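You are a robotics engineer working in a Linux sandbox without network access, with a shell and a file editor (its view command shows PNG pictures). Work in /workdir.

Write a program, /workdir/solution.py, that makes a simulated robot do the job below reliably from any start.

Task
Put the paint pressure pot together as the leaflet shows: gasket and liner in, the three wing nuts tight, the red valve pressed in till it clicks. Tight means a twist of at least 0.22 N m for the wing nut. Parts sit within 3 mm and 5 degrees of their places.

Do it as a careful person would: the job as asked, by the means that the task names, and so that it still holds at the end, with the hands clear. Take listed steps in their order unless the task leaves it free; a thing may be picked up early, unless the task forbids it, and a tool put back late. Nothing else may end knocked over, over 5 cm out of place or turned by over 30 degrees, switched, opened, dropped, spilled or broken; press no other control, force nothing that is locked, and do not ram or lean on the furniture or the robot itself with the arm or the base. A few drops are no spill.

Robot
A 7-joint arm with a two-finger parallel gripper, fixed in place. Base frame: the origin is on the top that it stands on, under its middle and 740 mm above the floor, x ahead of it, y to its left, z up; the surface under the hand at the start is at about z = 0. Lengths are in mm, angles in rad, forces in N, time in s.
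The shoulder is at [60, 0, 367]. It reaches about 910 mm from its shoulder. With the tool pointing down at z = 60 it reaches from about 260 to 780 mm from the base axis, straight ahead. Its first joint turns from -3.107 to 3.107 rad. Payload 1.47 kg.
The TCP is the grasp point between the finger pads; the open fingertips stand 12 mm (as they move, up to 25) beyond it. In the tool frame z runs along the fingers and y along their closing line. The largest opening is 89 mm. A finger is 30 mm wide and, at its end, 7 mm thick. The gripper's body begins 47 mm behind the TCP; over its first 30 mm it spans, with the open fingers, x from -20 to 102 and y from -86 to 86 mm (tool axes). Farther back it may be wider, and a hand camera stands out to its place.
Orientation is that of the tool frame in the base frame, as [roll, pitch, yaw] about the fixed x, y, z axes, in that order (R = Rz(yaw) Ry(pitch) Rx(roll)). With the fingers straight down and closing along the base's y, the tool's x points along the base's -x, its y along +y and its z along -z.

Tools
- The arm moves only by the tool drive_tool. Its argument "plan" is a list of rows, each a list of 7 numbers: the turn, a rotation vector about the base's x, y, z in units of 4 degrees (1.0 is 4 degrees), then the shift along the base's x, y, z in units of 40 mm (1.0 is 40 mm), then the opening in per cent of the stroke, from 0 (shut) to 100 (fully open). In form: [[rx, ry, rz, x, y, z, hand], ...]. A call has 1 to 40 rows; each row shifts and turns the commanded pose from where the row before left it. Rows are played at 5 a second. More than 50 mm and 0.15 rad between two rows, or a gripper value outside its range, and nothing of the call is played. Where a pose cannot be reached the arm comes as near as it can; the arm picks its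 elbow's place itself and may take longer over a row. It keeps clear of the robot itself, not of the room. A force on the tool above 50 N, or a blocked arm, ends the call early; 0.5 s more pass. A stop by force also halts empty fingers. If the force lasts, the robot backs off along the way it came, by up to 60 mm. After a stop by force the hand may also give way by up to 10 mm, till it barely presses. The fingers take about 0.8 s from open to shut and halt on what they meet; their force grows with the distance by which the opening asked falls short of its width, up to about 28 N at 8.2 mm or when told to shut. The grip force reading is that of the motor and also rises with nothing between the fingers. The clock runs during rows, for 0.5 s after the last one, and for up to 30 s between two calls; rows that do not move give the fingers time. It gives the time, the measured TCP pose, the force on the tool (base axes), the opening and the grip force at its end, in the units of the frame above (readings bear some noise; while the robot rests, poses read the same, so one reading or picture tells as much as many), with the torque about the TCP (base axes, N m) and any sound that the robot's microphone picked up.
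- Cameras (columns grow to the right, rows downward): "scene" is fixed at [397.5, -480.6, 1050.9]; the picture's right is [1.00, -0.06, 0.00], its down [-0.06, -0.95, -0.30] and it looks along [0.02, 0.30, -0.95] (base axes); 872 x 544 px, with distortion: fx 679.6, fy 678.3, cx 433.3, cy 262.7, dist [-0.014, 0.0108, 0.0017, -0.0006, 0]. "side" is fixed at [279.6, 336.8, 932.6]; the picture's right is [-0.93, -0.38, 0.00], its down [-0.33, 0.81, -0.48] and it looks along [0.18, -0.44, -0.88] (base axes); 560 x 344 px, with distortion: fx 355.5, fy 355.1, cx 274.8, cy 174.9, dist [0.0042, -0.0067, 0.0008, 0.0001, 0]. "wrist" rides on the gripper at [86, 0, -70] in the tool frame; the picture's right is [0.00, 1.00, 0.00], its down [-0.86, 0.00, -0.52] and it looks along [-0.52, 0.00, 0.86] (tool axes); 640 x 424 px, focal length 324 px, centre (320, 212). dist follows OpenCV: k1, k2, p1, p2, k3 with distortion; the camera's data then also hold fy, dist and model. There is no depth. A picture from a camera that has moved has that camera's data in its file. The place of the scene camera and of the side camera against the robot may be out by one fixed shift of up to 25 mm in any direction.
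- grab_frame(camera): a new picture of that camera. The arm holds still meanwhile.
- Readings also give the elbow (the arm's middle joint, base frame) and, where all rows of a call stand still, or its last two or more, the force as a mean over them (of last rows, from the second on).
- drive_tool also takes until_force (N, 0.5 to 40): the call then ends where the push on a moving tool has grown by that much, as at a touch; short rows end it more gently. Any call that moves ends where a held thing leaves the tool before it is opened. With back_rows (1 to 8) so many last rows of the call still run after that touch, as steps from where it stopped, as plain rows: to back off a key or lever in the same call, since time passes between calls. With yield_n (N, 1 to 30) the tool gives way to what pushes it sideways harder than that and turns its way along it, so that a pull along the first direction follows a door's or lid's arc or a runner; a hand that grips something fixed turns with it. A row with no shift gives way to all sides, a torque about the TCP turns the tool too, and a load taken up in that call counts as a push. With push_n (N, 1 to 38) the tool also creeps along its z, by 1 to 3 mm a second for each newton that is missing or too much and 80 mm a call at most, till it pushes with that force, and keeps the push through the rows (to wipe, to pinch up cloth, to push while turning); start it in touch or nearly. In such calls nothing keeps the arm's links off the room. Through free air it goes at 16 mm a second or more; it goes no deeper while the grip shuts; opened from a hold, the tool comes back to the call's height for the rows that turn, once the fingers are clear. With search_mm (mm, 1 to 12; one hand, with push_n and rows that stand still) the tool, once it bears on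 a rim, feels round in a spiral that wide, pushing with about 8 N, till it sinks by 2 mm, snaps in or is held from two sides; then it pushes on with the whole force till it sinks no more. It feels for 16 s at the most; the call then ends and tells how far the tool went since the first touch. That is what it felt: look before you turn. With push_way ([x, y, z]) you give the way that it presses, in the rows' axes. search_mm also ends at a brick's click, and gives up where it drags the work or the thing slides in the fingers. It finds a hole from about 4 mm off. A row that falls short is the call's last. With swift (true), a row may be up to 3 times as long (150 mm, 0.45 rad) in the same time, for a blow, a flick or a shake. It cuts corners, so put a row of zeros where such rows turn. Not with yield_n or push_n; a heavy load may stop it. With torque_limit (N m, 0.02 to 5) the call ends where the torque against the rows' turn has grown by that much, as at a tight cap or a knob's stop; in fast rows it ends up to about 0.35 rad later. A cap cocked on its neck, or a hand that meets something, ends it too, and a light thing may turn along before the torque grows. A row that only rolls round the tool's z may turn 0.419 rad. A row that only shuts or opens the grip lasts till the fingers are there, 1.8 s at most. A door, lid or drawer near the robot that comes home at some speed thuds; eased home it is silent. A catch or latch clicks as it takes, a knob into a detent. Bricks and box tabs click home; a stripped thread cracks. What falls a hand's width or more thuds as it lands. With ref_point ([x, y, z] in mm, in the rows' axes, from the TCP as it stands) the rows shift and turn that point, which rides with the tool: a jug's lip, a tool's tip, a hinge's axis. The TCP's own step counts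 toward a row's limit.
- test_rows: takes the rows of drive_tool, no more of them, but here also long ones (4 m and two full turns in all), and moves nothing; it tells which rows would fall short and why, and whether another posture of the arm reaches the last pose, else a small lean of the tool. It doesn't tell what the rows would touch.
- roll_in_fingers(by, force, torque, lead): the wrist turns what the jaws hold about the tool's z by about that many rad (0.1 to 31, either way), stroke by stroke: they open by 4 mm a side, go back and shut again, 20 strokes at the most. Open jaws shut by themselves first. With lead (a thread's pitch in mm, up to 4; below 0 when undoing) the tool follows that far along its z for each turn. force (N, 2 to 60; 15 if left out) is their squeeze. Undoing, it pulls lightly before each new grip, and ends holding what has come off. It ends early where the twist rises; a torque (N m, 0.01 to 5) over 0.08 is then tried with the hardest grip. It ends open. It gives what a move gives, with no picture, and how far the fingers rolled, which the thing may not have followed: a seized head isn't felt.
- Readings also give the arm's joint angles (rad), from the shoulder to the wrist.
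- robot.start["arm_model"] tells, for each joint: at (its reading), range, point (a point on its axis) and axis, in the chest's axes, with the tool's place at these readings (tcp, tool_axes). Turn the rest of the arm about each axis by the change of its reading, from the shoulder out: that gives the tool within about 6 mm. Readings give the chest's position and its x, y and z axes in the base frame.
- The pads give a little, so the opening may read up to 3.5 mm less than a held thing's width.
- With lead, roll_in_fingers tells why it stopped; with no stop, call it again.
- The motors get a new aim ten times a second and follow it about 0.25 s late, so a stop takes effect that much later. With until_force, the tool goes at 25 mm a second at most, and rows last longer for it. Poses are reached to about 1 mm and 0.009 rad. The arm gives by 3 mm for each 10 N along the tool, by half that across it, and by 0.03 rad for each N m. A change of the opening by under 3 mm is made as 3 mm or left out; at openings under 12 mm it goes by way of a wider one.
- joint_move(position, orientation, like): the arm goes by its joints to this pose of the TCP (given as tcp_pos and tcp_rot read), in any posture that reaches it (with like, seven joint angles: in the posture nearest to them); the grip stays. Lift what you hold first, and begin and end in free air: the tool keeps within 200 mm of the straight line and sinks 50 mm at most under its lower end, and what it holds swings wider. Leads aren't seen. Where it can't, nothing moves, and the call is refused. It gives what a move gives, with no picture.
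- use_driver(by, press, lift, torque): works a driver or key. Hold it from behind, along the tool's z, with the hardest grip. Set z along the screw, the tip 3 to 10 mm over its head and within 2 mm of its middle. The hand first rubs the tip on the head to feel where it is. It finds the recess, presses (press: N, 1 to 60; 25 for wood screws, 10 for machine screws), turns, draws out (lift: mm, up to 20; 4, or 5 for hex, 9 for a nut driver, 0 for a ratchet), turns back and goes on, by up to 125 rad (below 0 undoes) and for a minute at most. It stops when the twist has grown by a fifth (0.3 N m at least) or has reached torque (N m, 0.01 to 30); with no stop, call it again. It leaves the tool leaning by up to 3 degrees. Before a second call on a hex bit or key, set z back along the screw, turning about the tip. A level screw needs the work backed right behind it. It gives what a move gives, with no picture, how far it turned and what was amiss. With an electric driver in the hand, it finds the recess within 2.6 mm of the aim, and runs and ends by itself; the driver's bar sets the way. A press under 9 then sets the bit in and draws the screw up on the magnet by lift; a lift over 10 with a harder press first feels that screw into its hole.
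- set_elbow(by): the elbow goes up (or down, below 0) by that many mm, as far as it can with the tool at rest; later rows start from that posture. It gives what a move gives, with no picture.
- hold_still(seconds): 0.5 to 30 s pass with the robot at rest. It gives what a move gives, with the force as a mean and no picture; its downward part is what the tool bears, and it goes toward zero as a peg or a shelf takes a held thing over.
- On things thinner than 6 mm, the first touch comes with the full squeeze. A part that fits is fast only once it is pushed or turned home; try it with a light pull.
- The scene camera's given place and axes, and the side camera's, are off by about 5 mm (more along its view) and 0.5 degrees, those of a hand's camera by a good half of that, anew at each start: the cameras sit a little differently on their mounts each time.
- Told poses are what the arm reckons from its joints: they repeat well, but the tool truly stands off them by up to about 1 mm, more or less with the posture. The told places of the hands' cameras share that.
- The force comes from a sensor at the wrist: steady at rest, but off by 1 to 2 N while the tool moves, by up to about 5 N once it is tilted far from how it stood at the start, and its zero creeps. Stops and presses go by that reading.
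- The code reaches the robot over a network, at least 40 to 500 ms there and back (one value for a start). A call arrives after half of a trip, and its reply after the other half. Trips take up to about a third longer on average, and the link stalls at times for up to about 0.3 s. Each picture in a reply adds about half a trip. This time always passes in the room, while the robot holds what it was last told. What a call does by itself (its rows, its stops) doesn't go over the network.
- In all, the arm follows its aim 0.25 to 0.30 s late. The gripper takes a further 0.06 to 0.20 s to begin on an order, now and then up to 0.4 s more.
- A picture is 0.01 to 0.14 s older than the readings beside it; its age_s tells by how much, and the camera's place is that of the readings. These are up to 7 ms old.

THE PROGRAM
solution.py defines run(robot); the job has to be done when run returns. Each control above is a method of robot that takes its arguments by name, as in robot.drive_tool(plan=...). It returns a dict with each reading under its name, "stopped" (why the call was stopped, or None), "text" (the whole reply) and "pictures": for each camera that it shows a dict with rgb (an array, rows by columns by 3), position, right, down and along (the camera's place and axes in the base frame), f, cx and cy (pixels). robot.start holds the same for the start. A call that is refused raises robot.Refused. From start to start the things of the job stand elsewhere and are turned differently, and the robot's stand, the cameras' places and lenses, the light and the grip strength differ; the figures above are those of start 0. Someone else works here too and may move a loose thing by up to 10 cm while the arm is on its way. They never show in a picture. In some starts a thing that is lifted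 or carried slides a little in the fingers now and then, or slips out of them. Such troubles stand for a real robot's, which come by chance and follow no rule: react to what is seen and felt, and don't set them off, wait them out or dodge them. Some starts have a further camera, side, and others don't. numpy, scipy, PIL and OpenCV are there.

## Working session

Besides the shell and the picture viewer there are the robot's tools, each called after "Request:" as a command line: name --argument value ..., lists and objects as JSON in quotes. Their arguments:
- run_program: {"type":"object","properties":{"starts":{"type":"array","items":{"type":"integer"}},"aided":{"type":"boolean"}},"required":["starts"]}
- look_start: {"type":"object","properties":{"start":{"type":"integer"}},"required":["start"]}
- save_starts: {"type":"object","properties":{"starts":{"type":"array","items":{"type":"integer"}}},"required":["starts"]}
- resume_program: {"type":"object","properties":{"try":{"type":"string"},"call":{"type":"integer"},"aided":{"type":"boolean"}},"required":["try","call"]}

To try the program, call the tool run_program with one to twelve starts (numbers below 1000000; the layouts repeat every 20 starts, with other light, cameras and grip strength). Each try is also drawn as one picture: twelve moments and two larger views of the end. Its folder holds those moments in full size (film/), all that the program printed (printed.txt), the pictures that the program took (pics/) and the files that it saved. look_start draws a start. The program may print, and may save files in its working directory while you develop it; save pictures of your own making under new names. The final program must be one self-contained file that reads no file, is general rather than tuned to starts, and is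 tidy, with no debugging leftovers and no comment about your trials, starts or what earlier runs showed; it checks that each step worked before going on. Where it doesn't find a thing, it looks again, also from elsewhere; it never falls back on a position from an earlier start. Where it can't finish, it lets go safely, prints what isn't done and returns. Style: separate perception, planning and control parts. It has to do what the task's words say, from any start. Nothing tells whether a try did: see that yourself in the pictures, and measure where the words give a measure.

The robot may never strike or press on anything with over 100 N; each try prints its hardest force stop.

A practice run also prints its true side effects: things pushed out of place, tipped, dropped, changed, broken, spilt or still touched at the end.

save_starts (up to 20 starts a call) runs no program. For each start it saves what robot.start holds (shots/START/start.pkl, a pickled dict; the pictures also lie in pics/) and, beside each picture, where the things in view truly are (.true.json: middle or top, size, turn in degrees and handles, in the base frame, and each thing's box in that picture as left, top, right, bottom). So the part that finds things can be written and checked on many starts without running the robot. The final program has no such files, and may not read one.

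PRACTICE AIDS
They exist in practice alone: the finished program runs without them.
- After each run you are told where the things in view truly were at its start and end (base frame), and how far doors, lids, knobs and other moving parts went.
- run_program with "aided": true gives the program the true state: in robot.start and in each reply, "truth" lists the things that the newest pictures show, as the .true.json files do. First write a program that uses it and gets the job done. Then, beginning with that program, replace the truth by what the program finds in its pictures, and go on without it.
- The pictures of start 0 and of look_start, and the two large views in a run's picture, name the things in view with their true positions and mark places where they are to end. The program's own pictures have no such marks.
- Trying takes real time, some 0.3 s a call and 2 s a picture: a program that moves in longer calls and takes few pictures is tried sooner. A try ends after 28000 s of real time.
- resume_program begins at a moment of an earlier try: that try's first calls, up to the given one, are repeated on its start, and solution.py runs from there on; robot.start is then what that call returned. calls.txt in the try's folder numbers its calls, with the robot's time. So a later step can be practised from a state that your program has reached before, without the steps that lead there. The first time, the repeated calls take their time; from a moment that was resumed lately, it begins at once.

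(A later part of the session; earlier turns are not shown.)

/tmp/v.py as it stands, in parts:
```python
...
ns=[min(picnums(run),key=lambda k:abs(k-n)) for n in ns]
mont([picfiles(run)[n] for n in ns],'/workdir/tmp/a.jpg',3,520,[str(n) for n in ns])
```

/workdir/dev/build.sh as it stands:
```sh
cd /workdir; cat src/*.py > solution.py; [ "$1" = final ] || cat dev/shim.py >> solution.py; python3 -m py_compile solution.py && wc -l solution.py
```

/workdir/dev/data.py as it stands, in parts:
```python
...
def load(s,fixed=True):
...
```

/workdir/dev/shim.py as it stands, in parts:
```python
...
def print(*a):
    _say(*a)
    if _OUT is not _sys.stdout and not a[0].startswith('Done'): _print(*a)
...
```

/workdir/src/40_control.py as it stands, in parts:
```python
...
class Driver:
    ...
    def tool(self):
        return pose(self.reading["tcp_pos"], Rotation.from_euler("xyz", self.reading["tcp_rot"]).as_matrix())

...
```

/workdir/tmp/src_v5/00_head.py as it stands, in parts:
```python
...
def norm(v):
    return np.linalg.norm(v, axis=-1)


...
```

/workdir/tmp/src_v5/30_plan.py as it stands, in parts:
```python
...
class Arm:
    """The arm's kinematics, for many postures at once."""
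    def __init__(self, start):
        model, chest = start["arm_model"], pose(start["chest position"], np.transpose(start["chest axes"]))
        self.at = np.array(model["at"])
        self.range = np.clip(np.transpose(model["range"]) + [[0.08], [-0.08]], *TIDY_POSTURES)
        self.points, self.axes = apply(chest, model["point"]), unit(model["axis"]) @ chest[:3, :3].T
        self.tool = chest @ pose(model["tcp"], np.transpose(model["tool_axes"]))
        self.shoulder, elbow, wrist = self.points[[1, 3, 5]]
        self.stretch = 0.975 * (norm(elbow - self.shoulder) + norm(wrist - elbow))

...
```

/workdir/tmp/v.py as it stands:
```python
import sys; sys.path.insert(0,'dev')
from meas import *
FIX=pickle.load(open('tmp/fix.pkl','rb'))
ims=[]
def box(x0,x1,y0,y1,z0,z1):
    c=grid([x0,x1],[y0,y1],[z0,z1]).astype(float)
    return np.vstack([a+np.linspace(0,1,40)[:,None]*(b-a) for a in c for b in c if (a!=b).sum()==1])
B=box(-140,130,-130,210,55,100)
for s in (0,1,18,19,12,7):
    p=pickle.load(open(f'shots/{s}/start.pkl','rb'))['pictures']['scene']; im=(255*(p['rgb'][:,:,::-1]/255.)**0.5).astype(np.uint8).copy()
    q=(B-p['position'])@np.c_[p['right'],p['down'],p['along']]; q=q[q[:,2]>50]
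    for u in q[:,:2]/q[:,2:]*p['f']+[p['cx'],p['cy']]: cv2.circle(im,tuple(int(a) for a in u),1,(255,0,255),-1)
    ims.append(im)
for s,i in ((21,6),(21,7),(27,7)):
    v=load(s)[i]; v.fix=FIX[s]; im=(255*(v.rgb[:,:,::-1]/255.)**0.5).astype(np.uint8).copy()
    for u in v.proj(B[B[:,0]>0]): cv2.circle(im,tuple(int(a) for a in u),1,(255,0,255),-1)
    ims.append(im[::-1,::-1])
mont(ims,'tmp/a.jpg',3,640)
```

Request:
resume_program --try "028_start106" --call 447 --aided true

```text
start 106: the program ran to its end; ended at 1014 s after 10 calls; force stops 0; side effects: none; picture: runs/032_start106/film.png
truly, at the start (base frame, mm): blue pressure pot middle [424.0, -162.0, 68.0], turned -34.0 degrees; black gasket middle [223.0, 95.0, 20.0], turned -47.0 degrees; white liner cup middle [324.0, -41.0, 46.0], turned 120.0 degrees; pot lid middle [681.0, -276.0, 70.0], turned -51.0 degrees; red relief valve middle [769.0, -347.0, 20.0], turned -45.0 degrees; wing nut middle [606.0, -148.0, 12.0], turned 29.0 degrees; wing nut middle [591.0, -368.0, 20.0], turned 160.0 degrees; wing nut middle [628.0, -405.0, 20.0], turned 14.0 degrees; lid board middle [644.0, -306.0, 39.0], turned -51.0 degrees
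truly, at the end (base frame, mm): blue pressure pot middle [425.0, -162.0, 68.0], turned -35.0 degrees; black gasket middle [424.0, -162.0, 94.0], turned 30.0 degrees; pot lid middle [430.0, -155.0, 89.0], turned -35.0 degrees; red relief valve middle [425.0, -163.0, 156.0], turned -111.0 degrees; wing nut middle [367.0, -158.0, 130.0], turned -69.0 degrees; wing nut middle [450.0, -214.0, 130.0], turned 114.0 degrees; wing nut middle [458.0, -114.0, 130.0], turned -37.0 degrees; lid board middle [644.0, -306.0, 39.0], turned -51.0 degrees; paint pot leaflet middle [701.0, 97.0, 133.0], turned -46.0 degrees; gasket board middle [256.0, 126.0, 9.0], turned -47.0 degrees
```

```bash
cd /workdir && cut -c1-170 runs/032_start106/trace.txt
```

```text
[2 1006s c0 w4] move False left [ 0.6 -0.5  4.9] F [-0.1, 0.1, 1.2]
[8 1011s c0 w25]   ! drive_tool ['heard: snap']
[10 1014s c0 w31] joint_move [426.2, -163.4, 226.2] [0.4, 0.2, 0.0] None
[10 1014s c0 w31] drive_tool [426.6, -163.9, 201.9] [-0.1, 0.1, 1.2] stopped in row 8: the force on the tool changed by as much as was asked; the commanded pose now lies 
[10 1014s c0 w31] drive_tool [426.7, -163.9, 201.9] [-1.3, 0.8, 4.8] None
[10 1014s c0 w31] drive_tool [426.8, -163.8, 201.8] [-2.0, 1.2, 10.5] None
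[10 1014s c0 w31] drive_tool [426.6, -163.7, 201.7] [-1.8, 0.9, 13.5] None
[10 1014s c0 w31] drive_tool [426.8, -163.8, 201.6] [-3.9, 2.0, 19.9] None
[10 1014s c0 w31] drive_tool [426.8, -163.2, 201.5] [-3.3, 0.9, 22.1] None
[10 1014s c0 w31] drive_tool [426.1, -163.4, 200.9] [-3.0, 1.6, 25.6] None
[10 1014s c0 w31] drive_tool [426.1, -163.6, 201.9] [0.4, 0.3, 0.1] None
[10 1014s c0 w31] drive_tool [425.7, -162.7, 226.2] [0.1, 0.4, -0.1] None
[10 1014s c0 w31] [ 426.  -163.4  226. ] True
[10 1014s c0 w31] end
```

```bash
cd /workdir && awk 'length>120' src/*.py; sh dev/build.sh final && rm -rf tmp/src_v6 && cp -r src tmp/src_v6 && python -c "import solution" && grep -n "truth\|open(\|pickle" solution.py
```

```text
1974 solution.py
```

Request:
run_program --starts '[120,121,122,123,124,125,126,127,128,129,130,131]' --aided false

```text
start 120: the program ran to its end; ended at 887 s after 441 calls; force stops 0; side effects: none; picture: runs/033_start120/film.png
truly, at the start (base frame, mm): blue pressure pot middle [475.0, -151.0, 68.0], turned -3.0 degrees; black gasket middle [283.0, 136.0, 20.0], turned -57.0 degrees; white liner cup middle [305.0, -96.0, 46.0], turned 152.0 degrees; pot lid middle [713.0, -247.0, 70.0], turned -32.0 degrees; red relief valve middle [568.0, -270.0, 20.0], turned 96.0 degrees; wing nut middle [779.0, -321.0, 20.0], turned 147.0 degrees; wing nut middle [643.0, -335.0, 20.0], turned -160.0 degrees; wing nut middle [704.0, -386.0, 20.0], turned 33.0 degrees; paint pot leaflet middle [732.0, 47.0, 133.0], turned -50.0 degrees
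truly, at the end (base frame, mm): blue pressure pot middle [475.0, -150.0, 68.0], turned -3.0 degrees; black gasket middle [475.0, -151.0, 94.0], turned -177.0 degrees; white liner cup middle [475.0, -151.0, 64.0], turned 114.0 degrees; pot lid middle [476.0, -141.0, 89.0], turned -3.0 degrees; red relief valve middle [475.0, -151.0, 156.0], turned 90.0 degrees; wing nut middle [478.0, -93.0, 130.0], turned 177.0 degrees; wing nut middle [423.0, -176.0, 130.0], turned 132.0 degrees; wing nut middle [523.0, -182.0, 130.0], turned -7.0 degrees; paint pot leaflet middle [732.0, 47.0, 133.0], turned -50.0 degrees; lid board middle [687.0, -288.0, 39.0], turned -32.0 degrees
Done: finding the parts.
Done: the gasket.
Done: the liner.
Done: the lid.
Done: the wing nuts.
Done: the valve.

start 121: the program ran to its end; ended at 982 s after 497 calls; force stops 0; side effects: none; picture: runs/033_start121/film.png
truly, at the start (base frame, mm): blue pressure pot middle [395.0, -88.0, 68.0], turned 38.0 degrees; black gasket middle [189.0, 110.0, 20.0], turned -33.0 degrees; white liner cup middle [251.0, 237.0, 54.0], turned -122.0 degrees; pot lid middle [602.0, -215.0, 70.0], turned 136.0 degrees; red relief valve middle [369.0, -255.0, 20.0], turned 70.0 degrees; wing nut middle [274.0, -42.0, 12.0], turned -13.0 degrees; wing nut middle [496.0, -337.0, 12.0], turned -126.0 degrees; wing nut middle [527.0, -371.0, 12.0], turned -155.0 degrees; lid board middle [586.0, -217.0, 39.0], turned -48.0 degrees
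truly, at the end (base frame, mm): blue pressure pot middle [393.0, -87.0, 68.0], turned 39.0 degrees; black gasket middle [394.0, -88.0, 94.0], turned 1.0 degrees; white liner cup middle [393.0, -87.0, 64.0], turned 87.0 degrees; pot lid middle [389.0, -97.0, 89.0], turned 158.0 degrees; red relief valve middle [393.0, -88.0, 156.0], turned 105.0 degrees; wing nut middle [451.0, -79.0, 130.0], turned 38.0 degrees; wing nut middle [357.0, -42.0, 130.0], turned -102.0 degrees; wing nut middle [372.0, -141.0, 130.0], turned 133.0 degrees; paint pot leaflet middle [588.0, 178.0, 133.0], turned -38.0 degrees; lid board middle [586.0, -217.0, 39.0], turned -48.0 degrees
Done: finding the parts.
Done: the gasket.
Trying again: the liner slipped out of the fingers.
Trying again: the liner slipped out of the fingers.
Done: the liner.
Done: the lid.
Done: the wing nuts.
Done: the valve.

start 122: the program ran to its end; ended at 1065 s after 459 calls; force stops 0; side effects: none; picture: runs/033_start122/film.png
truly, at the start (base frame, mm): blue pressure pot middle [453.0, 333.0, 68.0], turned -11.0 degrees; black gasket middle [143.0, 275.0, 20.0], turned -6.0 degrees; white liner cup middle [336.0, 181.0, 46.0], turned 65.0 degrees; pot lid middle [694.0, 326.0, 70.0], turned -9.0 degrees; red relief valve middle [538.0, 219.0, 20.0], turned -106.0 degrees; wing nut middle [593.0, 305.0, 20.0], turned -122.0 degrees; wing nut middle [693.0, 171.0, 20.0], turned 97.0 degrees; wing nut middle [743.0, 223.0, 20.0], turned 46.0 degrees; lid board middle [686.0, 279.0, 39.0], turned -9.0 degrees; paint pot leaflet middle [403.0, 584.0, 133.0], turned -9.0 degrees
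truly, at the end (base frame, mm): blue pressure pot middle [452.0, 333.0, 68.0], turned -11.0 degrees; black gasket middle [452.0, 333.0, 94.0], turned 55.0 degrees; white liner cup middle [452.0, 333.0, 64.0], turned 46.0 degrees; pot lid middle [454.0, 342.0, 89.0], turned -11.0 degrees; red relief valve middle [452.0, 332.0, 156.0], turned -46.0 degrees; wing nut middle [496.0, 295.0, 130.0], turned -168.0 degrees; wing nut middle [397.0, 314.0, 130.0], turned -24.0 degrees; wing nut middle [463.0, 390.0, 130.0], turned 42.0 degrees; paint pot leaflet middle [403.0, 584.0, 133.0], turned -9.0 degrees; gasket board middle [148.0, 319.0, 9.0], turned -6.0 degrees; lid board middle [686.0, 279.0, 39.0], turned -9.0 degrees
Done: finding the parts.
Done: the gasket.
Done: the liner.
Done: the lid.
Trying again: the wing nut has moved.
Done: the wing nuts.
Done: the valve.

start 123: the program ran to its end; ended at 843 s after 440 calls; force stops 0; side effects: none; picture: runs/033_start123/film.png
truly, at the start (base frame, mm): blue pressure pot middle [441.0, -26.0, 68.0], turned -119.0 degrees; black gasket middle [224.0, 196.0, 20.0], turned -66.0 degrees; white liner cup middle [389.0, 144.0, 49.0], turned 98.0 degrees; pot lid middle [646.0, -145.0, 68.0], turned -26.0 degrees; red relief valve middle [411.0, -255.0, 20.0], turned -163.0 degrees; wing nut middle [603.0, -400.0, 12.0], turned -70.0 degrees; wing nut middle [576.0, -279.0, 20.0], turned 55.0 degrees; wing nut middle [625.0, -314.0, 20.0], turned -163.0 degrees; paint pot leaflet middle [641.0, 206.0, 133.0], turned -50.0 degrees; gasket board middle [265.0, 214.0, 9.0], turned -66.0 degrees
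truly, at the end (base frame, mm): blue pressure pot middle [439.0, -25.0, 68.0], turned -120.0 degrees; black gasket middle [439.0, -26.0, 94.0], turned 174.0 degrees; white liner cup middle [439.0, -26.0, 64.0], turned 96.0 degrees; pot lid middle [438.0, -15.0, 89.0], turned 0.0 degrees; red relief valve middle [438.0, -25.0, 156.0], turned -145.0 degrees; wing nut middle [489.0, -55.0, 130.0], turned -24.0 degrees; wing nut middle [440.0, 33.0, 130.0], turned -66.0 degrees; wing nut middle [389.0, -54.0, 130.0], turned -161.0 degrees; paint pot leaflet middle [641.0, 206.0, 133.0], turned -50.0 degrees; lid board middle [629.0, -227.0, 39.0], turned -45.0 degrees; gasket board middle [265.0, 214.0, 9.0], turned -66.0 degrees
Done: finding the parts.
Done: the gasket.
Done: the liner.
Done: the lid.
Done: the wing nuts.
Done: the valve.

start 124: the program ran to its end; ended at 954 s after 438 calls; force stops 0; side effects: none; picture: runs/033_start124/film.png
truly, at the start (base frame, mm): blue pressure pot middle [491.0, 100.0, 68.0], turned -87.0 degrees; black gasket middle [184.0, 144.0, 20.0], turned 5.0 degrees; white liner cup middle [335.0, 128.0, 46.0], turned -43.0 degrees; pot lid middle [764.0, 204.0, 70.0], turned -5.0 degrees; red relief valve middle [680.0, 261.0, 28.0], turned 156.0 degrees; wing nut middle [560.0, 277.0, 12.0], turned 62.0 degrees; wing nut middle [739.0, 17.0, 12.0], turned 145.0 degrees; wing nut middle [818.0, 75.0, 20.0], turned 60.0 degrees; paint pot leaflet middle [513.0, 429.0, 133.0], turned -1.0 degrees; gasket board middle [180.0, 189.0, 9.0], turned 5.0 degrees
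truly, at the end (base frame, mm): blue pressure pot middle [491.0, 100.0, 68.0], turned -88.0 degrees; black gasket middle [491.0, 100.0, 94.0], turned -18.0 degrees; white liner cup middle [491.0, 100.0, 64.0], turned -64.0 degrees; pot lid middle [484.0, 108.0, 89.0], turned 32.0 degrees; red relief valve middle [490.0, 100.0, 156.0], turned 173.0 degrees; wing nut middle [459.0, 149.0, 130.0], turned -63.0 degrees; wing nut middle [549.0, 103.0, 130.0], turned 127.0 degrees; wing nut middle [464.0, 49.0, 130.0], turned 31.0 degrees; paint pot leaflet middle [513.0, 429.0, 133.0], turned -1.0 degrees; lid board middle [759.0, 156.0, 39.0], turned -5.0 degrees
Done: finding the parts.
Done: the gasket.
Done: the liner.
Done: the lid.
Done: the wing nuts.
Done: the valve.

start 125: the program ran to its end; ended at 931 s after 471 calls; force stops 0; side effects: none; picture: runs/033_start125/film.png
truly, at the start (base frame, mm): blue pressure pot middle [425.0, -80.0, 68.0], turned 5.0 degrees; black gasket middle [237.0, 134.0, 20.0], turned -43.0 degrees; white liner cup middle [502.0, 90.0, 46.0], turned -125.0 degrees; pot lid middle [699.0, -228.0, 70.0], turned -45.0 degrees; red relief valve middle [774.0, -357.0, 20.0], turned 82.0 degrees; wing nut middle [483.0, -230.0, 12.0], turned 8.0 degrees; wing nut middle [612.0, -315.0, 20.0], turned 55.0 degrees; wing nut middle [658.0, -361.0, 20.0], turned 20.0 degrees; gasket board middle [267.0, 167.0, 9.0], turned -43.0 degrees
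truly, at the end (base frame, mm): blue pressure pot middle [424.0, -81.0, 68.0], turned 5.0 degrees; black gasket middle [425.0, -80.0, 94.0], turned -47.0 degrees; white liner cup middle [425.0, -81.0, 64.0], turned -173.0 degrees; pot lid middle [423.0, -71.0, 89.0], turned 5.0 degrees; red relief valve middle [424.0, -81.0, 156.0], turned 113.0 degrees; wing nut middle [377.0, -114.0, 130.0], turned -29.0 degrees; wing nut middle [419.0, -23.0, 130.0], turned -47.0 degrees; wing nut middle [477.0, -105.0, 130.0], turned -44.0 degrees; paint pot leaflet middle [727.0, 110.0, 133.0], turned -50.0 degrees; lid board middle [665.0, -262.0, 39.0], turned -45.0 degrees
Done: finding the parts.
Done: the gasket.
Done: the liner.
Trying again: the lid slipped out of the fingers.
Done: the lid.
Done: the wing nuts.
Trying again: the valve slipped out of the fingers.
Done: the valve.

start 126: the program ran to its end; ended at 1276 s after 553 calls; force stops 0; side effects: none; picture: runs/033_start126/film.png
truly, at the start (base frame, mm): blue pressure pot middle [424.0, -162.0, 68.0], turned -34.0 degrees; black gasket middle [223.0, 95.0, 20.0], turned -47.0 degrees; white liner cup middle [324.0, -41.0, 46.0], turned 120.0 degrees; pot lid middle [681.0, -276.0, 70.0], turned -51.0 degrees; red relief valve middle [769.0, -347.0, 20.0], turned -45.0 degrees; wing nut middle [606.0, -148.0, 12.0], turned 29.0 degrees; wing nut middle [591.0, -368.0, 20.0], turned 160.0 degrees; wing nut middle [628.0, -405.0, 20.0], turned 14.0 degrees; lid board middle [644.0, -306.0, 39.0], turned -51.0 degrees
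truly, at the end (base frame, mm): blue pressure pot middle [424.0, -161.0, 68.0], turned -34.0 degrees; black gasket middle [425.0, -161.0, 94.0], turned -81.0 degrees; white liner cup middle [425.0, -160.0, 64.0], turned 59.0 degrees; pot lid middle [430.0, -154.0, 89.0], turned -35.0 degrees; red relief valve middle [727.0, -576.0, 10.0], turned 130.0 degrees; wing nut middle [457.0, -113.0, 130.0], turned -53.0 degrees; wing nut middle [367.0, -156.0, 130.0], turned 112.0 degrees; wing nut middle [449.0, -213.0, 130.0], turned -70.0 degrees; paint pot leaflet middle [701.0, 97.0, 133.0], turned -46.0 degrees; lid board middle [644.0, -306.0, 39.0], turned -51.0 degrees
Done: finding the parts.
Done: the gasket.
Done: the liner.
Done: the lid.
Done: the wing nuts.
Trying again: the valve slipped out of the fingers.
Trying again: the valve lies where the hand cannot get at it.
Trying again: the valve lies where the hand cannot get at it.
Trying again: the valve lies where the hand cannot get at it.
Trying again: the valve lies where the hand cannot get at it.
Trying again: the valve lies where the hand cannot get at it.
Trying again: the valve lies where the hand cannot get at it.
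Trying again: the valve lies where the hand cannot get at it.
Trying again: the valve lies where the hand cannot get at it.
Trying again: the valve lies where the hand cannot get at it.
Trying again: the valve lies where the hand cannot get at it.
Trying again: the valve lies where the hand cannot get at it.
Trying again: the valve lies where the hand cannot get at it.
Trying again: the valve lies where the hand cannot get at it.
Stopped, as 14 attempts did not do it. Not done: the valve.

start 127: the program ran to its end; ended at 990 s after 475 calls; force stops 0; side effects: none; picture: runs/033_start127/film.png
truly, at the start (base frame, mm): blue pressure pot middle [468.0, 135.0, 68.0], turned -13.0 degrees; black gasket middle [180.0, 196.0, 20.0], turned -33.0 degrees; white liner cup middle [259.0, 312.0, 54.0], turned -91.0 degrees; pot lid middle [766.0, 277.0, 50.0], turned 144.0 degrees; red relief valve middle [542.0, 16.0, 20.0], turned 164.0 degrees; wing nut middle [853.0, 50.0, 12.0], turned 164.0 degrees; wing nut middle [711.0, 117.0, 20.0], turned 101.0 degrees; wing nut middle [759.0, 62.0, 12.0], turned 78.0 degrees; paint pot leaflet middle [394.0, 489.0, 133.0], turned -1.0 degrees; gasket board middle [205.0, 234.0, 9.0], turned -33.0 degrees; lid board middle [710.0, 192.0, 39.0], turned 1.0 degrees
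truly, at the end (base frame, mm): blue pressure pot middle [468.0, 135.0, 68.0], turned -13.0 degrees; black gasket middle [468.0, 134.0, 94.0], turned 170.0 degrees; white liner cup middle [469.0, 135.0, 64.0], turned -136.0 degrees; pot lid middle [476.0, 127.0, 89.0], turned -134.0 degrees; red relief valve middle [468.0, 134.0, 156.0], turned -139.0 degrees; wing nut middle [412.0, 118.0, 130.0], turned -170.0 degrees; wing nut middle [482.0, 191.0, 130.0], turned 163.0 degrees; wing nut middle [510.0, 95.0, 130.0], turned 12.0 degrees; lid board middle [709.0, 191.0, 39.0], turned 1.0 degrees; paint pot leaflet middle [394.0, 489.0, 133.0], turned -1.0 degrees; gasket board middle [205.0, 234.0, 9.0], turned -33.0 degrees
Done: finding the parts.
Done: the gasket.
Done: the liner.
Done: the lid.
Done: the wing nuts.
Done: the valve.

start 128: the program ran to its end; ended at 984 s after 501 calls; force stops 0; side effects: none; picture: runs/033_start128/film.png
truly, at the start (base frame, mm): blue pressure pot middle [332.0, -10.0, 68.0], turned -88.0 degrees; black gasket middle [181.0, 148.0, 20.0], turned -51.0 degrees; white liner cup middle [282.0, 293.0, 50.0], turned -2.0 degrees; pot lid middle [628.0, -157.0, 70.0], turned -45.0 degrees; red relief valve middle [613.0, -15.0, 20.0], turned -128.0 degrees; wing nut middle [627.0, -374.0, 12.0], turned 51.0 degrees; wing nut middle [559.0, -226.0, 20.0], turned -27.0 degrees; wing nut middle [608.0, -280.0, 20.0], turned -21.0 degrees
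truly, at the end (base frame, mm): blue pressure pot middle [344.0, -34.0, 68.0], turned -88.0 degrees; black gasket middle [344.0, -34.0, 94.0], turned -140.0 degrees; white liner cup middle [344.0, -33.0, 64.0], turned -48.0 degrees; pot lid middle [353.0, -34.0, 89.0], turned -88.0 degrees; red relief valve middle [343.0, -34.0, 156.0], turned -148.0 degrees; wing nut middle [402.0, -32.0, 130.0], turned -56.0 degrees; wing nut middle [313.0, 16.0, 130.0], turned -95.0 degrees; wing nut middle [317.0, -85.0, 130.0], turned -80.0 degrees; paint pot leaflet middle [639.0, 230.0, 133.0], turned -42.0 degrees; lid board middle [594.0, -191.0, 39.0], turned -45.0 degrees
Done: finding the parts.
Trying again: the fingers did not get round the gasket.
Trying again: the fingers did not get round the gasket.
Done: the gasket.
Done: the liner.
Done: the lid.
Trying again: the wing nut has moved.
Done: the wing nuts.
Done: the valve.

start 129: the program ran to its end; ended at 890 s after 455 calls; force stops 0; side effects: none; picture: runs/033_start129/film.png
truly, at the start (base frame, mm): blue pressure pot middle [433.0, -10.0, 68.0], turned 166.0 degrees; black gasket middle [224.0, 195.0, 20.0], turned -53.0 degrees; white liner cup middle [288.0, 322.0, 54.0], turned 147.0 degrees; pot lid middle [668.0, -195.0, 70.0], turned -45.0 degrees; red relief valve middle [674.0, -324.0, 28.0], turned 76.0 degrees; wing nut middle [457.0, -299.0, 12.0], turned 14.0 degrees; wing nut middle [607.0, -305.0, 20.0], turned 138.0 degrees; wing nut middle [595.0, -365.0, 12.0], turned 107.0 degrees; lid board middle [634.0, -229.0, 39.0], turned -45.0 degrees
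truly, at the end (base frame, mm): blue pressure pot middle [432.0, -10.0, 68.0], turned 166.0 degrees; black gasket middle [431.0, -10.0, 94.0], turned -145.0 degrees; white liner cup middle [432.0, -10.0, 64.0], turned 121.0 degrees; pot lid middle [441.0, -8.0, 89.0], turned -74.0 degrees; red relief valve middle [431.0, -10.0, 156.0], turned 57.0 degrees; wing nut middle [487.0, 6.0, 130.0], turned -15.0 degrees; wing nut middle [390.0, 31.0, 130.0], turned 108.0 degrees; wing nut middle [417.0, -66.0, 130.0], turned 104.0 degrees; paint pot leaflet middle [644.0, 124.0, 133.0], turned -44.0 degrees; gasket board middle [260.0, 223.0, 9.0], turned -53.0 degrees; lid board middle [634.0, -229.0, 39.0], turned -45.0 degrees
Done: finding the parts.
Done: the gasket.
Done: the liner.
Trying again: the lid slipped out of the fingers.
Done: the lid.
Done: the wing nuts.
Done: the valve.

start 130: the program ran to its end; ended at 1051 s after 482 calls; force stops 0; side effects: none; picture: runs/033_start130/film.png
truly, at the start (base frame, mm): blue pressure pot middle [436.0, -92.0, 68.0], turned 45.0 degrees; black gasket middle [283.0, 52.0, 20.0], turned -43.0 degrees; white liner cup middle [496.0, 138.0, 46.0], turned -54.0 degrees; pot lid middle [699.0, -228.0, 70.0], turned -45.0 degrees; red relief valve middle [522.0, -247.0, 20.0], turned -52.0 degrees; wing nut middle [758.0, -369.0, 12.0], turned -22.0 degrees; wing nut middle [618.0, -282.0, 20.0], turned -79.0 degrees; wing nut middle [658.0, -361.0, 20.0], turned 20.0 degrees; gasket board middle [314.0, 85.0, 9.0], turned -43.0 degrees
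truly, at the end (base frame, mm): blue pressure pot middle [436.0, -91.0, 68.0], turned 45.0 degrees; black gasket middle [436.0, -91.0, 94.0], turned -14.0 degrees; white liner cup middle [436.0, -92.0, 64.0], turned -56.0 degrees; pot lid middle [446.0, -90.0, 89.0], turned -75.0 degrees; red relief valve middle [436.0, -92.0, 156.0], turned -40.0 degrees; wing nut middle [492.0, -77.0, 130.0], turned 153.0 degrees; wing nut middle [395.0, -50.0, 130.0], turned -65.0 degrees; wing nut middle [421.0, -147.0, 130.0], turned -32.0 degrees; paint pot leaflet middle [715.0, 167.0, 133.0], turned -45.0 degrees; gasket board middle [313.0, 84.0, 9.0], turned -43.0 degrees; lid board middle [665.0, -262.0, 39.0], turned -45.0 degrees
Done: finding the parts.
Done: the gasket.
Done: the liner.
Done: the lid.
Trying again: the wing nut slipped out of the fingers.
Trying again: the wing nut slipped out of the fingers.
Trying again: the wing nut slipped out of the fingers.
Done: the wing nuts.
Done: the valve.

start 131: the program ran to its end; ended at 865 s after 440 calls; force stops 0; side effects: none; picture: runs/033_start131/film.png
truly, at the start (base frame, mm): blue pressure pot middle [451.0, 294.0, 68.0], turned -154.0 degrees; black gasket middle [149.0, 303.0, 20.0], turned -26.0 degrees; white liner cup middle [329.0, 140.0, 46.0], turned 24.0 degrees; pot lid middle [705.0, 333.0, 70.0], turned 0.0 degrees; red relief valve middle [622.0, 209.0, 28.0], turned 154.0 degrees; wing nut middle [657.0, 433.0, 12.0], turned -92.0 degrees; wing nut middle [711.0, 162.0, 13.0], turned -98.0 degrees; wing nut middle [751.0, 211.0, 20.0], turned -65.0 degrees; gasket board middle [168.0, 344.0, 9.0], turned -26.0 degrees
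truly, at the end (base frame, mm): blue pressure pot middle [450.0, 293.0, 68.0], turned -155.0 degrees; black gasket middle [451.0, 293.0, 94.0], turned -105.0 degrees; white liner cup middle [451.0, 293.0, 64.0], turned 8.0 degrees; pot lid middle [456.0, 301.0, 89.0], turned -35.0 degrees; red relief valve middle [450.0, 292.0, 156.0], turned 177.0 degrees; wing nut middle [475.0, 241.0, 130.0], turned -117.0 degrees; wing nut middle [393.0, 298.0, 130.0], turned 126.0 degrees; wing nut middle [484.0, 341.0, 130.0], turned -60.0 degrees; paint pot leaflet middle [436.0, 617.0, 133.0], turned 1.0 degrees; gasket board middle [168.0, 344.0, 9.0], turned -26.0 degrees; lid board middle [705.0, 285.0, 39.0], turned 0.0 degrees
Done: finding the parts.
Done: the gasket.
Done: the liner.
Done: the lid.
Done: the wing nuts.
Done: the valve.
```

View /workdir/runs/033_start126/film.png

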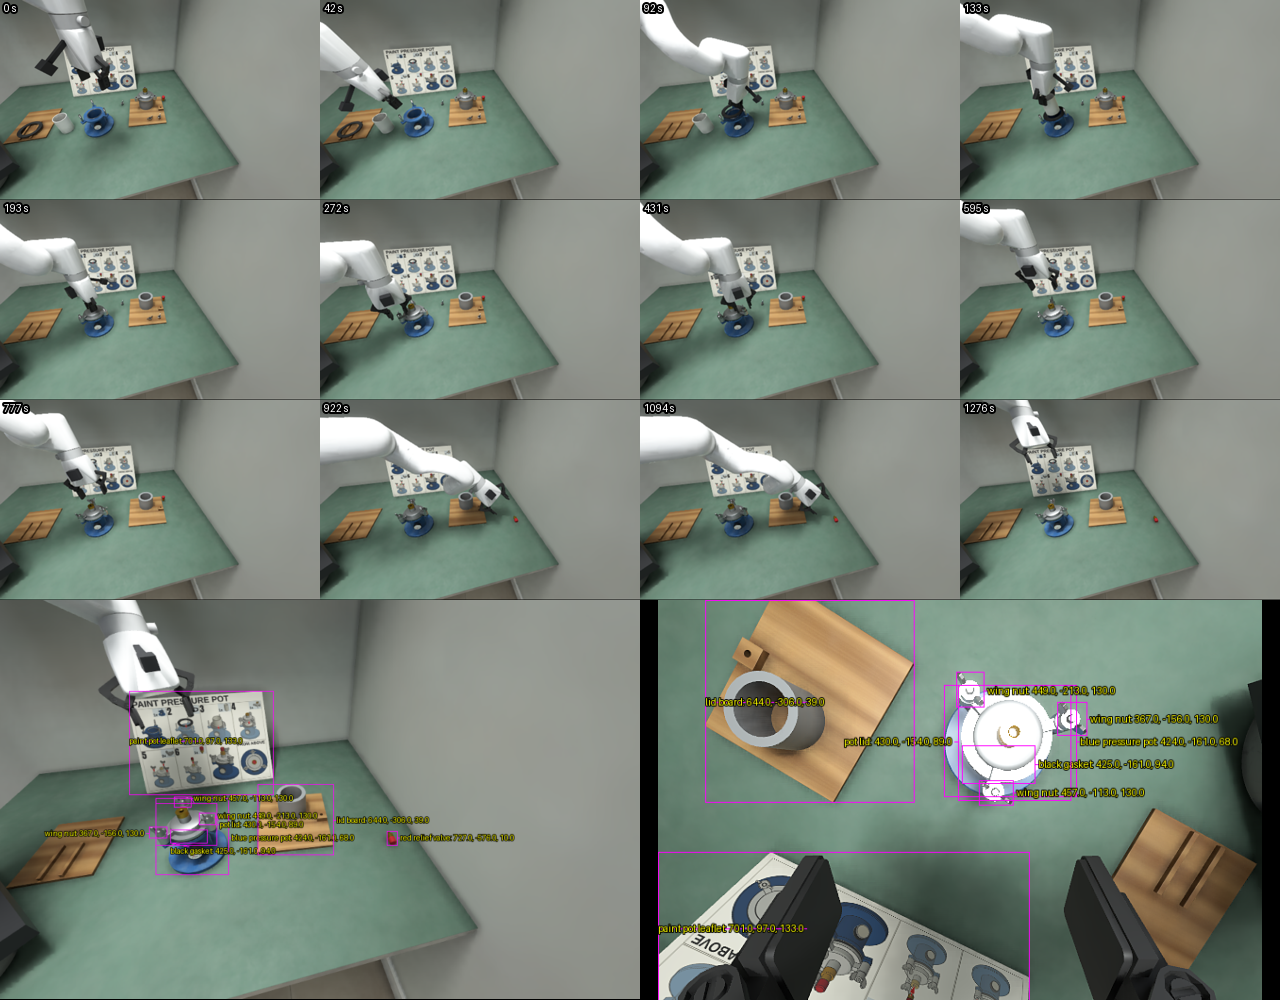

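```bash
cd /workdir; ls runs/033_start128 runs/033_start128/film; ls runs/033_start128/pics | head -30; sed -n 28,85p runs/033_start128/calls.txt | cut -c1-200; grep -n "left the tool" -B6 -A3 runs/033_start126/calls.txt | cut -c1-220
```

```text
runs/033_start128:
calls.txt
film
film.png
pics
printed.txt
solution.py

runs/033_start128/film:
00_0s.png
01_38s.png
02_87s.png
03_119s.png
04_169s.png
05_236s.png
06_332s.png
07_461s.png
08_636s.png
09_744s.png
10_886s.png
11_984s.png
000_scene.json
000_scene.png
000_side.json
000_side.png
000_wrist.json
000_wrist.png
002_wrist.json
002_wrist.png
004_wrist.json
004_wrist.png
007_wrist.json
007_wrist.png
009_wrist.json
009_wrist.png
011_wrist.json
011_wrist.png
014_wrist.json
014_wrist.png
016_wrist.json
016_wrist.png
018_wrist.json
018_wrist.png
021_wrist.json
021_wrist.png
025_wrist.json
025_wrist.png
027_wrist.json
027_wrist.png
030_wrist.json
030_wrist.png
28 41.0 s grab_frame
29 53.9 s joint_move
30 55.5 s joint_move
31 56.6 s joint_move
32 56.7 s grab_frame
33 59.7 s joint_move
34 59.8 s grab_frame
35 64.6 s drive_tool
36 66.2 s joint_move
37 66.3 s grab_frame
38 68.3 s drive_tool
39 69.1 s drive_tool
40 70.4 s drive_tool
41 71.8 s drive_tool
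42 74.1 s joint_move
43 75.4 s drive_tool
44 75.5 s grab_frame
45 78.0 s joint_move
46 78.1 s grab_frame
47 87.2 s joint_move
48 87.3 s grab_frame
49 90.1 s joint_move
50 90.2 s grab_frame
51 95.8 s drive_tool
52 97.8 s joint_move
53 98.9 s joint_move
54 100.0 s drive_tool
55 100.8 s drive_tool
56 102.1 s drive_tool
57 103.4 s drive_tool
58 105.8 s joint_move
59 107.2 s drive_tool
60 107.3 s grab_frame
61 109.9 s joint_move
62 110.0 s grab_frame
63 118.6 s joint_move
64 118.7 s grab_frame
65 121.5 s joint_move
66 121.6 s grab_frame
67 127.3 s drive_tool
68 129.4 s joint_move
69 130.4 s joint_move
70 132.9 s drive_tool
71 134.2 s drive_tool
72 139.4 s drive_tool
73 140.5 s joint_move
74 142.0 s joint_move
75 143.5 s joint_move
76 143.6 s grab_frame
77 146.5 s joint_move
78 146.6 s grab_frame
79 149.2 s joint_move
80 149.3 s grab_frame
81 152.0 s joint_move
82 155.7 s joint_move
83 156.7 s joint_move
84 156.8 s grab_frame
85 158.7 s drive_tool
```

```bash
cd /workdir && cat dev/v.py; python - <<'EOF'
import cv2,numpy as np
ims=[]
for c in (32,34,37,44,46,48,50,60,62):
    im=cv2.imread(f'runs/033_start128/pics/{c:03d}_wrist.png'); im=cv2.resize(im,(520,344)); cv2.putText(im,str(c),(5,18),0,0.6,(0,255,255),1); ims.append(im)
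cv2.imwrite('tmp/a.jpg',np.vstack([np.hstack(ims[i:i+3]) for i in (0,3,6)]))
import pickle,solution as S
s,log=pickle.load(open('runs/028_start106/log.pkl','rb'))
a=S.Arm(s); print(a.points.round(1), a.stretch/0.975, S.norm(a.tool[:3,3]-a.points[5]), s['arm_model']['range'])
print(S.norm(np.array([727,-576,10])-a.shoulder))
EOF
cat dev/t_why.py; sed -n 1,200p dev/t_rand.py
```

```text
import sys; sys.path.insert(0,'/workdir/dev')
from data import *
run=sys.argv[1]; cam=runcam(run); ns=[int(a) for a in sys.argv[2:]]
ns=[min(picnums(run),key=lambda k:abs(k-n)) for n in ns]
mont([picfiles(run)[n] for n in ns],'/workdir/tmp/a.jpg',3,520,[str(n) for n in ns])
from t_rand import *
import traceback
orig=Planner.route; lee=Planner._leeway; log=[]
def lw(self,path,load):
    v=lee(self,path,load); places=self.arm.forward(path)[0][:,:3,3]; gone=norm(places-places[[0,-1],None])+.1; c,r=self.arm.balls(path,load)
    for k,room in enumerate(self._rooms(c,r)):
        b=room.argmin(1); room=np.minimum(room.min(1),20); g=np.where(room<20,((room-np.minimum(room[[0,-1],None]-1,5))/gone).max(0),1); i=g.argmin()
        if g[i]==v: log.append('    obst %d(%d planes) i %d/%d at %s room %.1f ends %s ball %s r%.0f q %s top %.0f'%(k,len(self.planes),i,len(path),places[i].round(),room[i],room[[0,-1]].round(1),c[i,b[i]].round(),r[b[i]],path[i].round(1),places[:,2].max())); break
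    return v
def route(self,joints,target,load,rise):
    log.clear(); r=orig(self,joints,target,load,rise)
    if not r and rise==0:
        print('  NO ROUTE',[f.name for f in traceback.extract_stack()][-4:-2],joints,'to',target[:3,3].round(),'lean %.0f'%(lean_of(target)/DEG),self.arm.solve(target[None])); print("\n".join(log[:46:5])); raise GaveUp()
    return r
Planner.route=route; Planner._leeway=lw
import data; data.ATTEMPTS=1
for seed in map(int,sys.argv[1:]):
    R,j,part,t,place,o=case(seed); print(o)
    try: j.fit(part,place)
    except GaveUp: pass
"""One part moved or dropped at random; its step is run on the kinematic robot."""
from t_dry import *
import io,contextlib
def stable(m,rng):
    H=ConvexHull(m.points); com={NUT:9.3,LID:12,VALVE:22,LINER:39,GASKET:2.2}[m]*EZ
    up=unit(rng.normal(size=3)); P=m.points[H.vertices]-com
    for k in range(400):
        c=unit(up+rng.normal(size=(30,3))*0.05*0.99**k); h=-(c@P.T).min(1)
        if h.min()< -(P@up).min(): up=c[h.argmin()]
    return rot(EZ*rng.uniform(0,7))@swing(up,EZ)
def case(seed):
    rng=np.random.default_rng(seed); s=rng.choice(ALL); R,j=make(s); b=j.bench=R.truth; R.step='x'; arm=j.arm
    R.q=arm.solve(next(j.planner().overview(450,430,[0]))[None])[0][0]; R.T=arm.forward(R.q[None])[0][0]; j.driver.reading=R.rd(); j.driver.aim=R.T
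    order=[GASKET,LINER,LID,NUT,VALVE]; m=[NUT,NUT,NUT,LID,LINER,VALVE,GASKET][seed%7]; part=PARTS[m]; k=0; n=rng.integers(3)
    for t in list(b.loose):
        if order.index(t.model)<order.index(m) or (m is NUT and t.model is NUT and k<n):
            t.pose=b.pot.pose@(STUDS[k]@spin(rng.uniform(0,3)) if t.model is NUT else pose())@pose(EZ*(PARTS[t.model].seat-7.5*(t.model is NUT))); k+=t.model is NUT; b.forget(t); b.fitted.append(t)
    t=[t for t in b.loose if t.model is m][0]; p0=t.middle; moved=rng.uniform()<.4
    while True:
        p=(p0+heading(rng.uniform(0,7))*rng.uniform(50,100) if moved else p0+(b.pot.middle-p0)*rng.uniform()+rng.normal(size=3)*50)*[1,1,0]
        t.pose=pose(p)@m.resting(stable(m,rng) if m is LID or not(m is GASKET or moved) else rot(EZ*rng.uniform(0,7)))
        if any(o.distance((p+4*EZ)[None])[0]<-3 for o in b.fixtures): t.pose=shifted(t.pose,8*EZ)
        elif b.pot.distance((p+6*EZ)[None])[0]<-3: t.pose=shifted(t.pose,12.5*EZ)
        if min(o.distance(t.hull).min() for o in b.things(t))>-0.5: break
    o='%d %s %d %s T%.0f z%.0f pot%.0f r%.0f'%(seed,m.name.split()[-1],s,'mv' if moved else 'dr',tilt(t.pose)/DEG,t.hull[:,2].min(),norm((t.middle-b.pot.middle)[:2]),norm((t.middle-arm.shoulder)[:2]))
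    return R,j,part,t,(STUDS[n] if m is NUT else pose()),o
if __name__=='__main__':
  for seed in (range(int(sys.argv[1]),int(sys.argv[2])) if sys.argv[1]!='-' else map(int,sys.argv[2:])):
    R,j,part,t,place,o=case(seed); t0=time.time(); out=io.StringIO()
    try:
        with contextlib.redirect_stdout(out): j.fit(part,place)
    except (GaveUp,Setback) as e: R.notes.append('STOP')
    L=[l[14:] for l in out.getvalue().splitlines()]
    print(o,'%.0frad'%R.dq,R.worst[:2],'top',R.top[0],[f'{L.count(l)}x {l}' for l in set(L)] or '',R.notes[-5:] or '','%.0fs'%(time.time()-t0),flush=True)[ WARN:0@0.015] global loadsave.cpp:275 findDecoder imread_('runs/033_start128/pics/032_wrist.png'): can't open/read file: check file path/integrity
Traceback (most recent call last):
  File "<stdin>", line 4, in <module>
cv2.error: OpenCV(4.12.0) /io/opencv/modules/imgproc/src/resize.cpp:4208: error: (-215:Assertion failed) !ssize.empty() in function 'resize'
```

View /workdir/tmp/a.jpg

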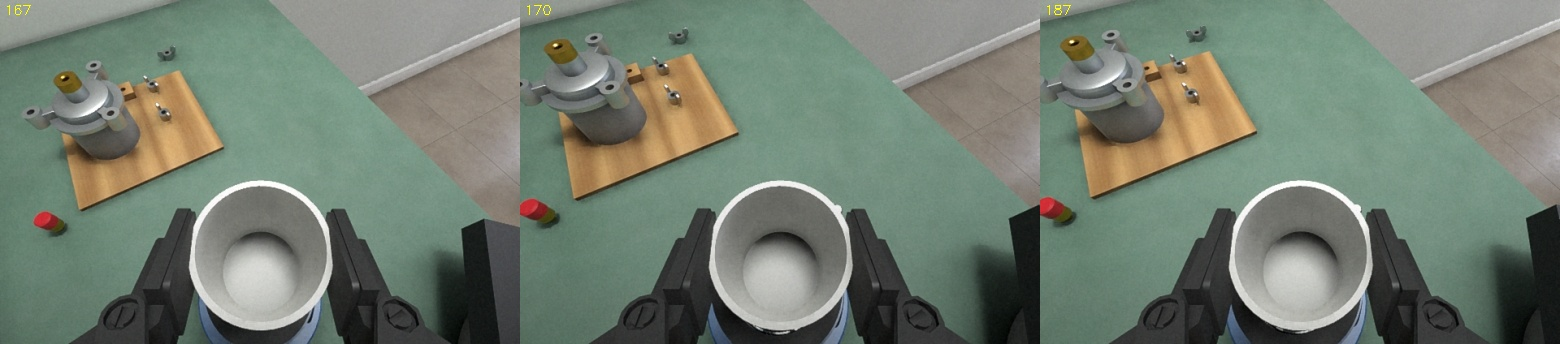

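```bash
cd /workdir && cat > dev/w.py <<'EOF'
"""montage of wrist pictures by call number, for runs without a log"""
import cv2,numpy as np,sys,glob
run=sys.argv[1]; calls=[int(l.split()[0]) for l in open(f'/workdir/runs/{run}/calls.txt') if 'grab_frame' in l]
files=sorted(glob.glob(f'/workdir/runs/{run}/pics/*_wrist.png'),key=lambda f:(len(f),f))[1:]
ims=[]
for c in map(int,sys.argv[2:]):
    i=np.argmin(np.abs(np.array(calls)-c)); im=cv2.resize(cv2.imread(files[i]),(520,344)); cv2.putText(im,str(calls[i]),(5,18),0,0.6,(0,255,255),1); ims.append(im)
ims+=[0*im]*(-len(ims)%3)
cv2.imwrite('/workdir/tmp/a.jpg',np.vstack([np.hstack(ims[i:i+3]) for i in range(0,len(ims),3)]))
EOF
python dev/w.py 033_start128 32 34 37 44 46 48 50 60 62; python - <<'EOF'
import pickle,solution as S,numpy as np
s,log=pickle.load(open('runs/028_start106/log.pkl','rb'))
a=S.Arm(s); print(a.points.round(1), a.stretch/0.975, S.norm(a.tool[:3,3]-a.points[5]), s['arm_model']['range'])
print(S.norm(np.array([727,-576,10])-a.shoulder))
EOF
```

```text
[[  60.1   -0.   367. ]
 [  60.1   -0.   367. ]
 [  23.4   43.2  654.5]
 [  61.1    8.1  664.6]
 [ 309.5 -228.   587.8]
 [ 309.5 -228.   587.8]
 [ 364.4 -280.7  490.9]] 648.8483383372272 258.27570585290823 [[-3.05433, 3.05433], [-2.02458, 2.05949], [-3.05433, 3.05433], [-0.05236, 3.15905], [-3.05433, 3.05433], [-1.65806, 3.10669], [-3.05433, 3.05433]]
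950.7716792921422
```

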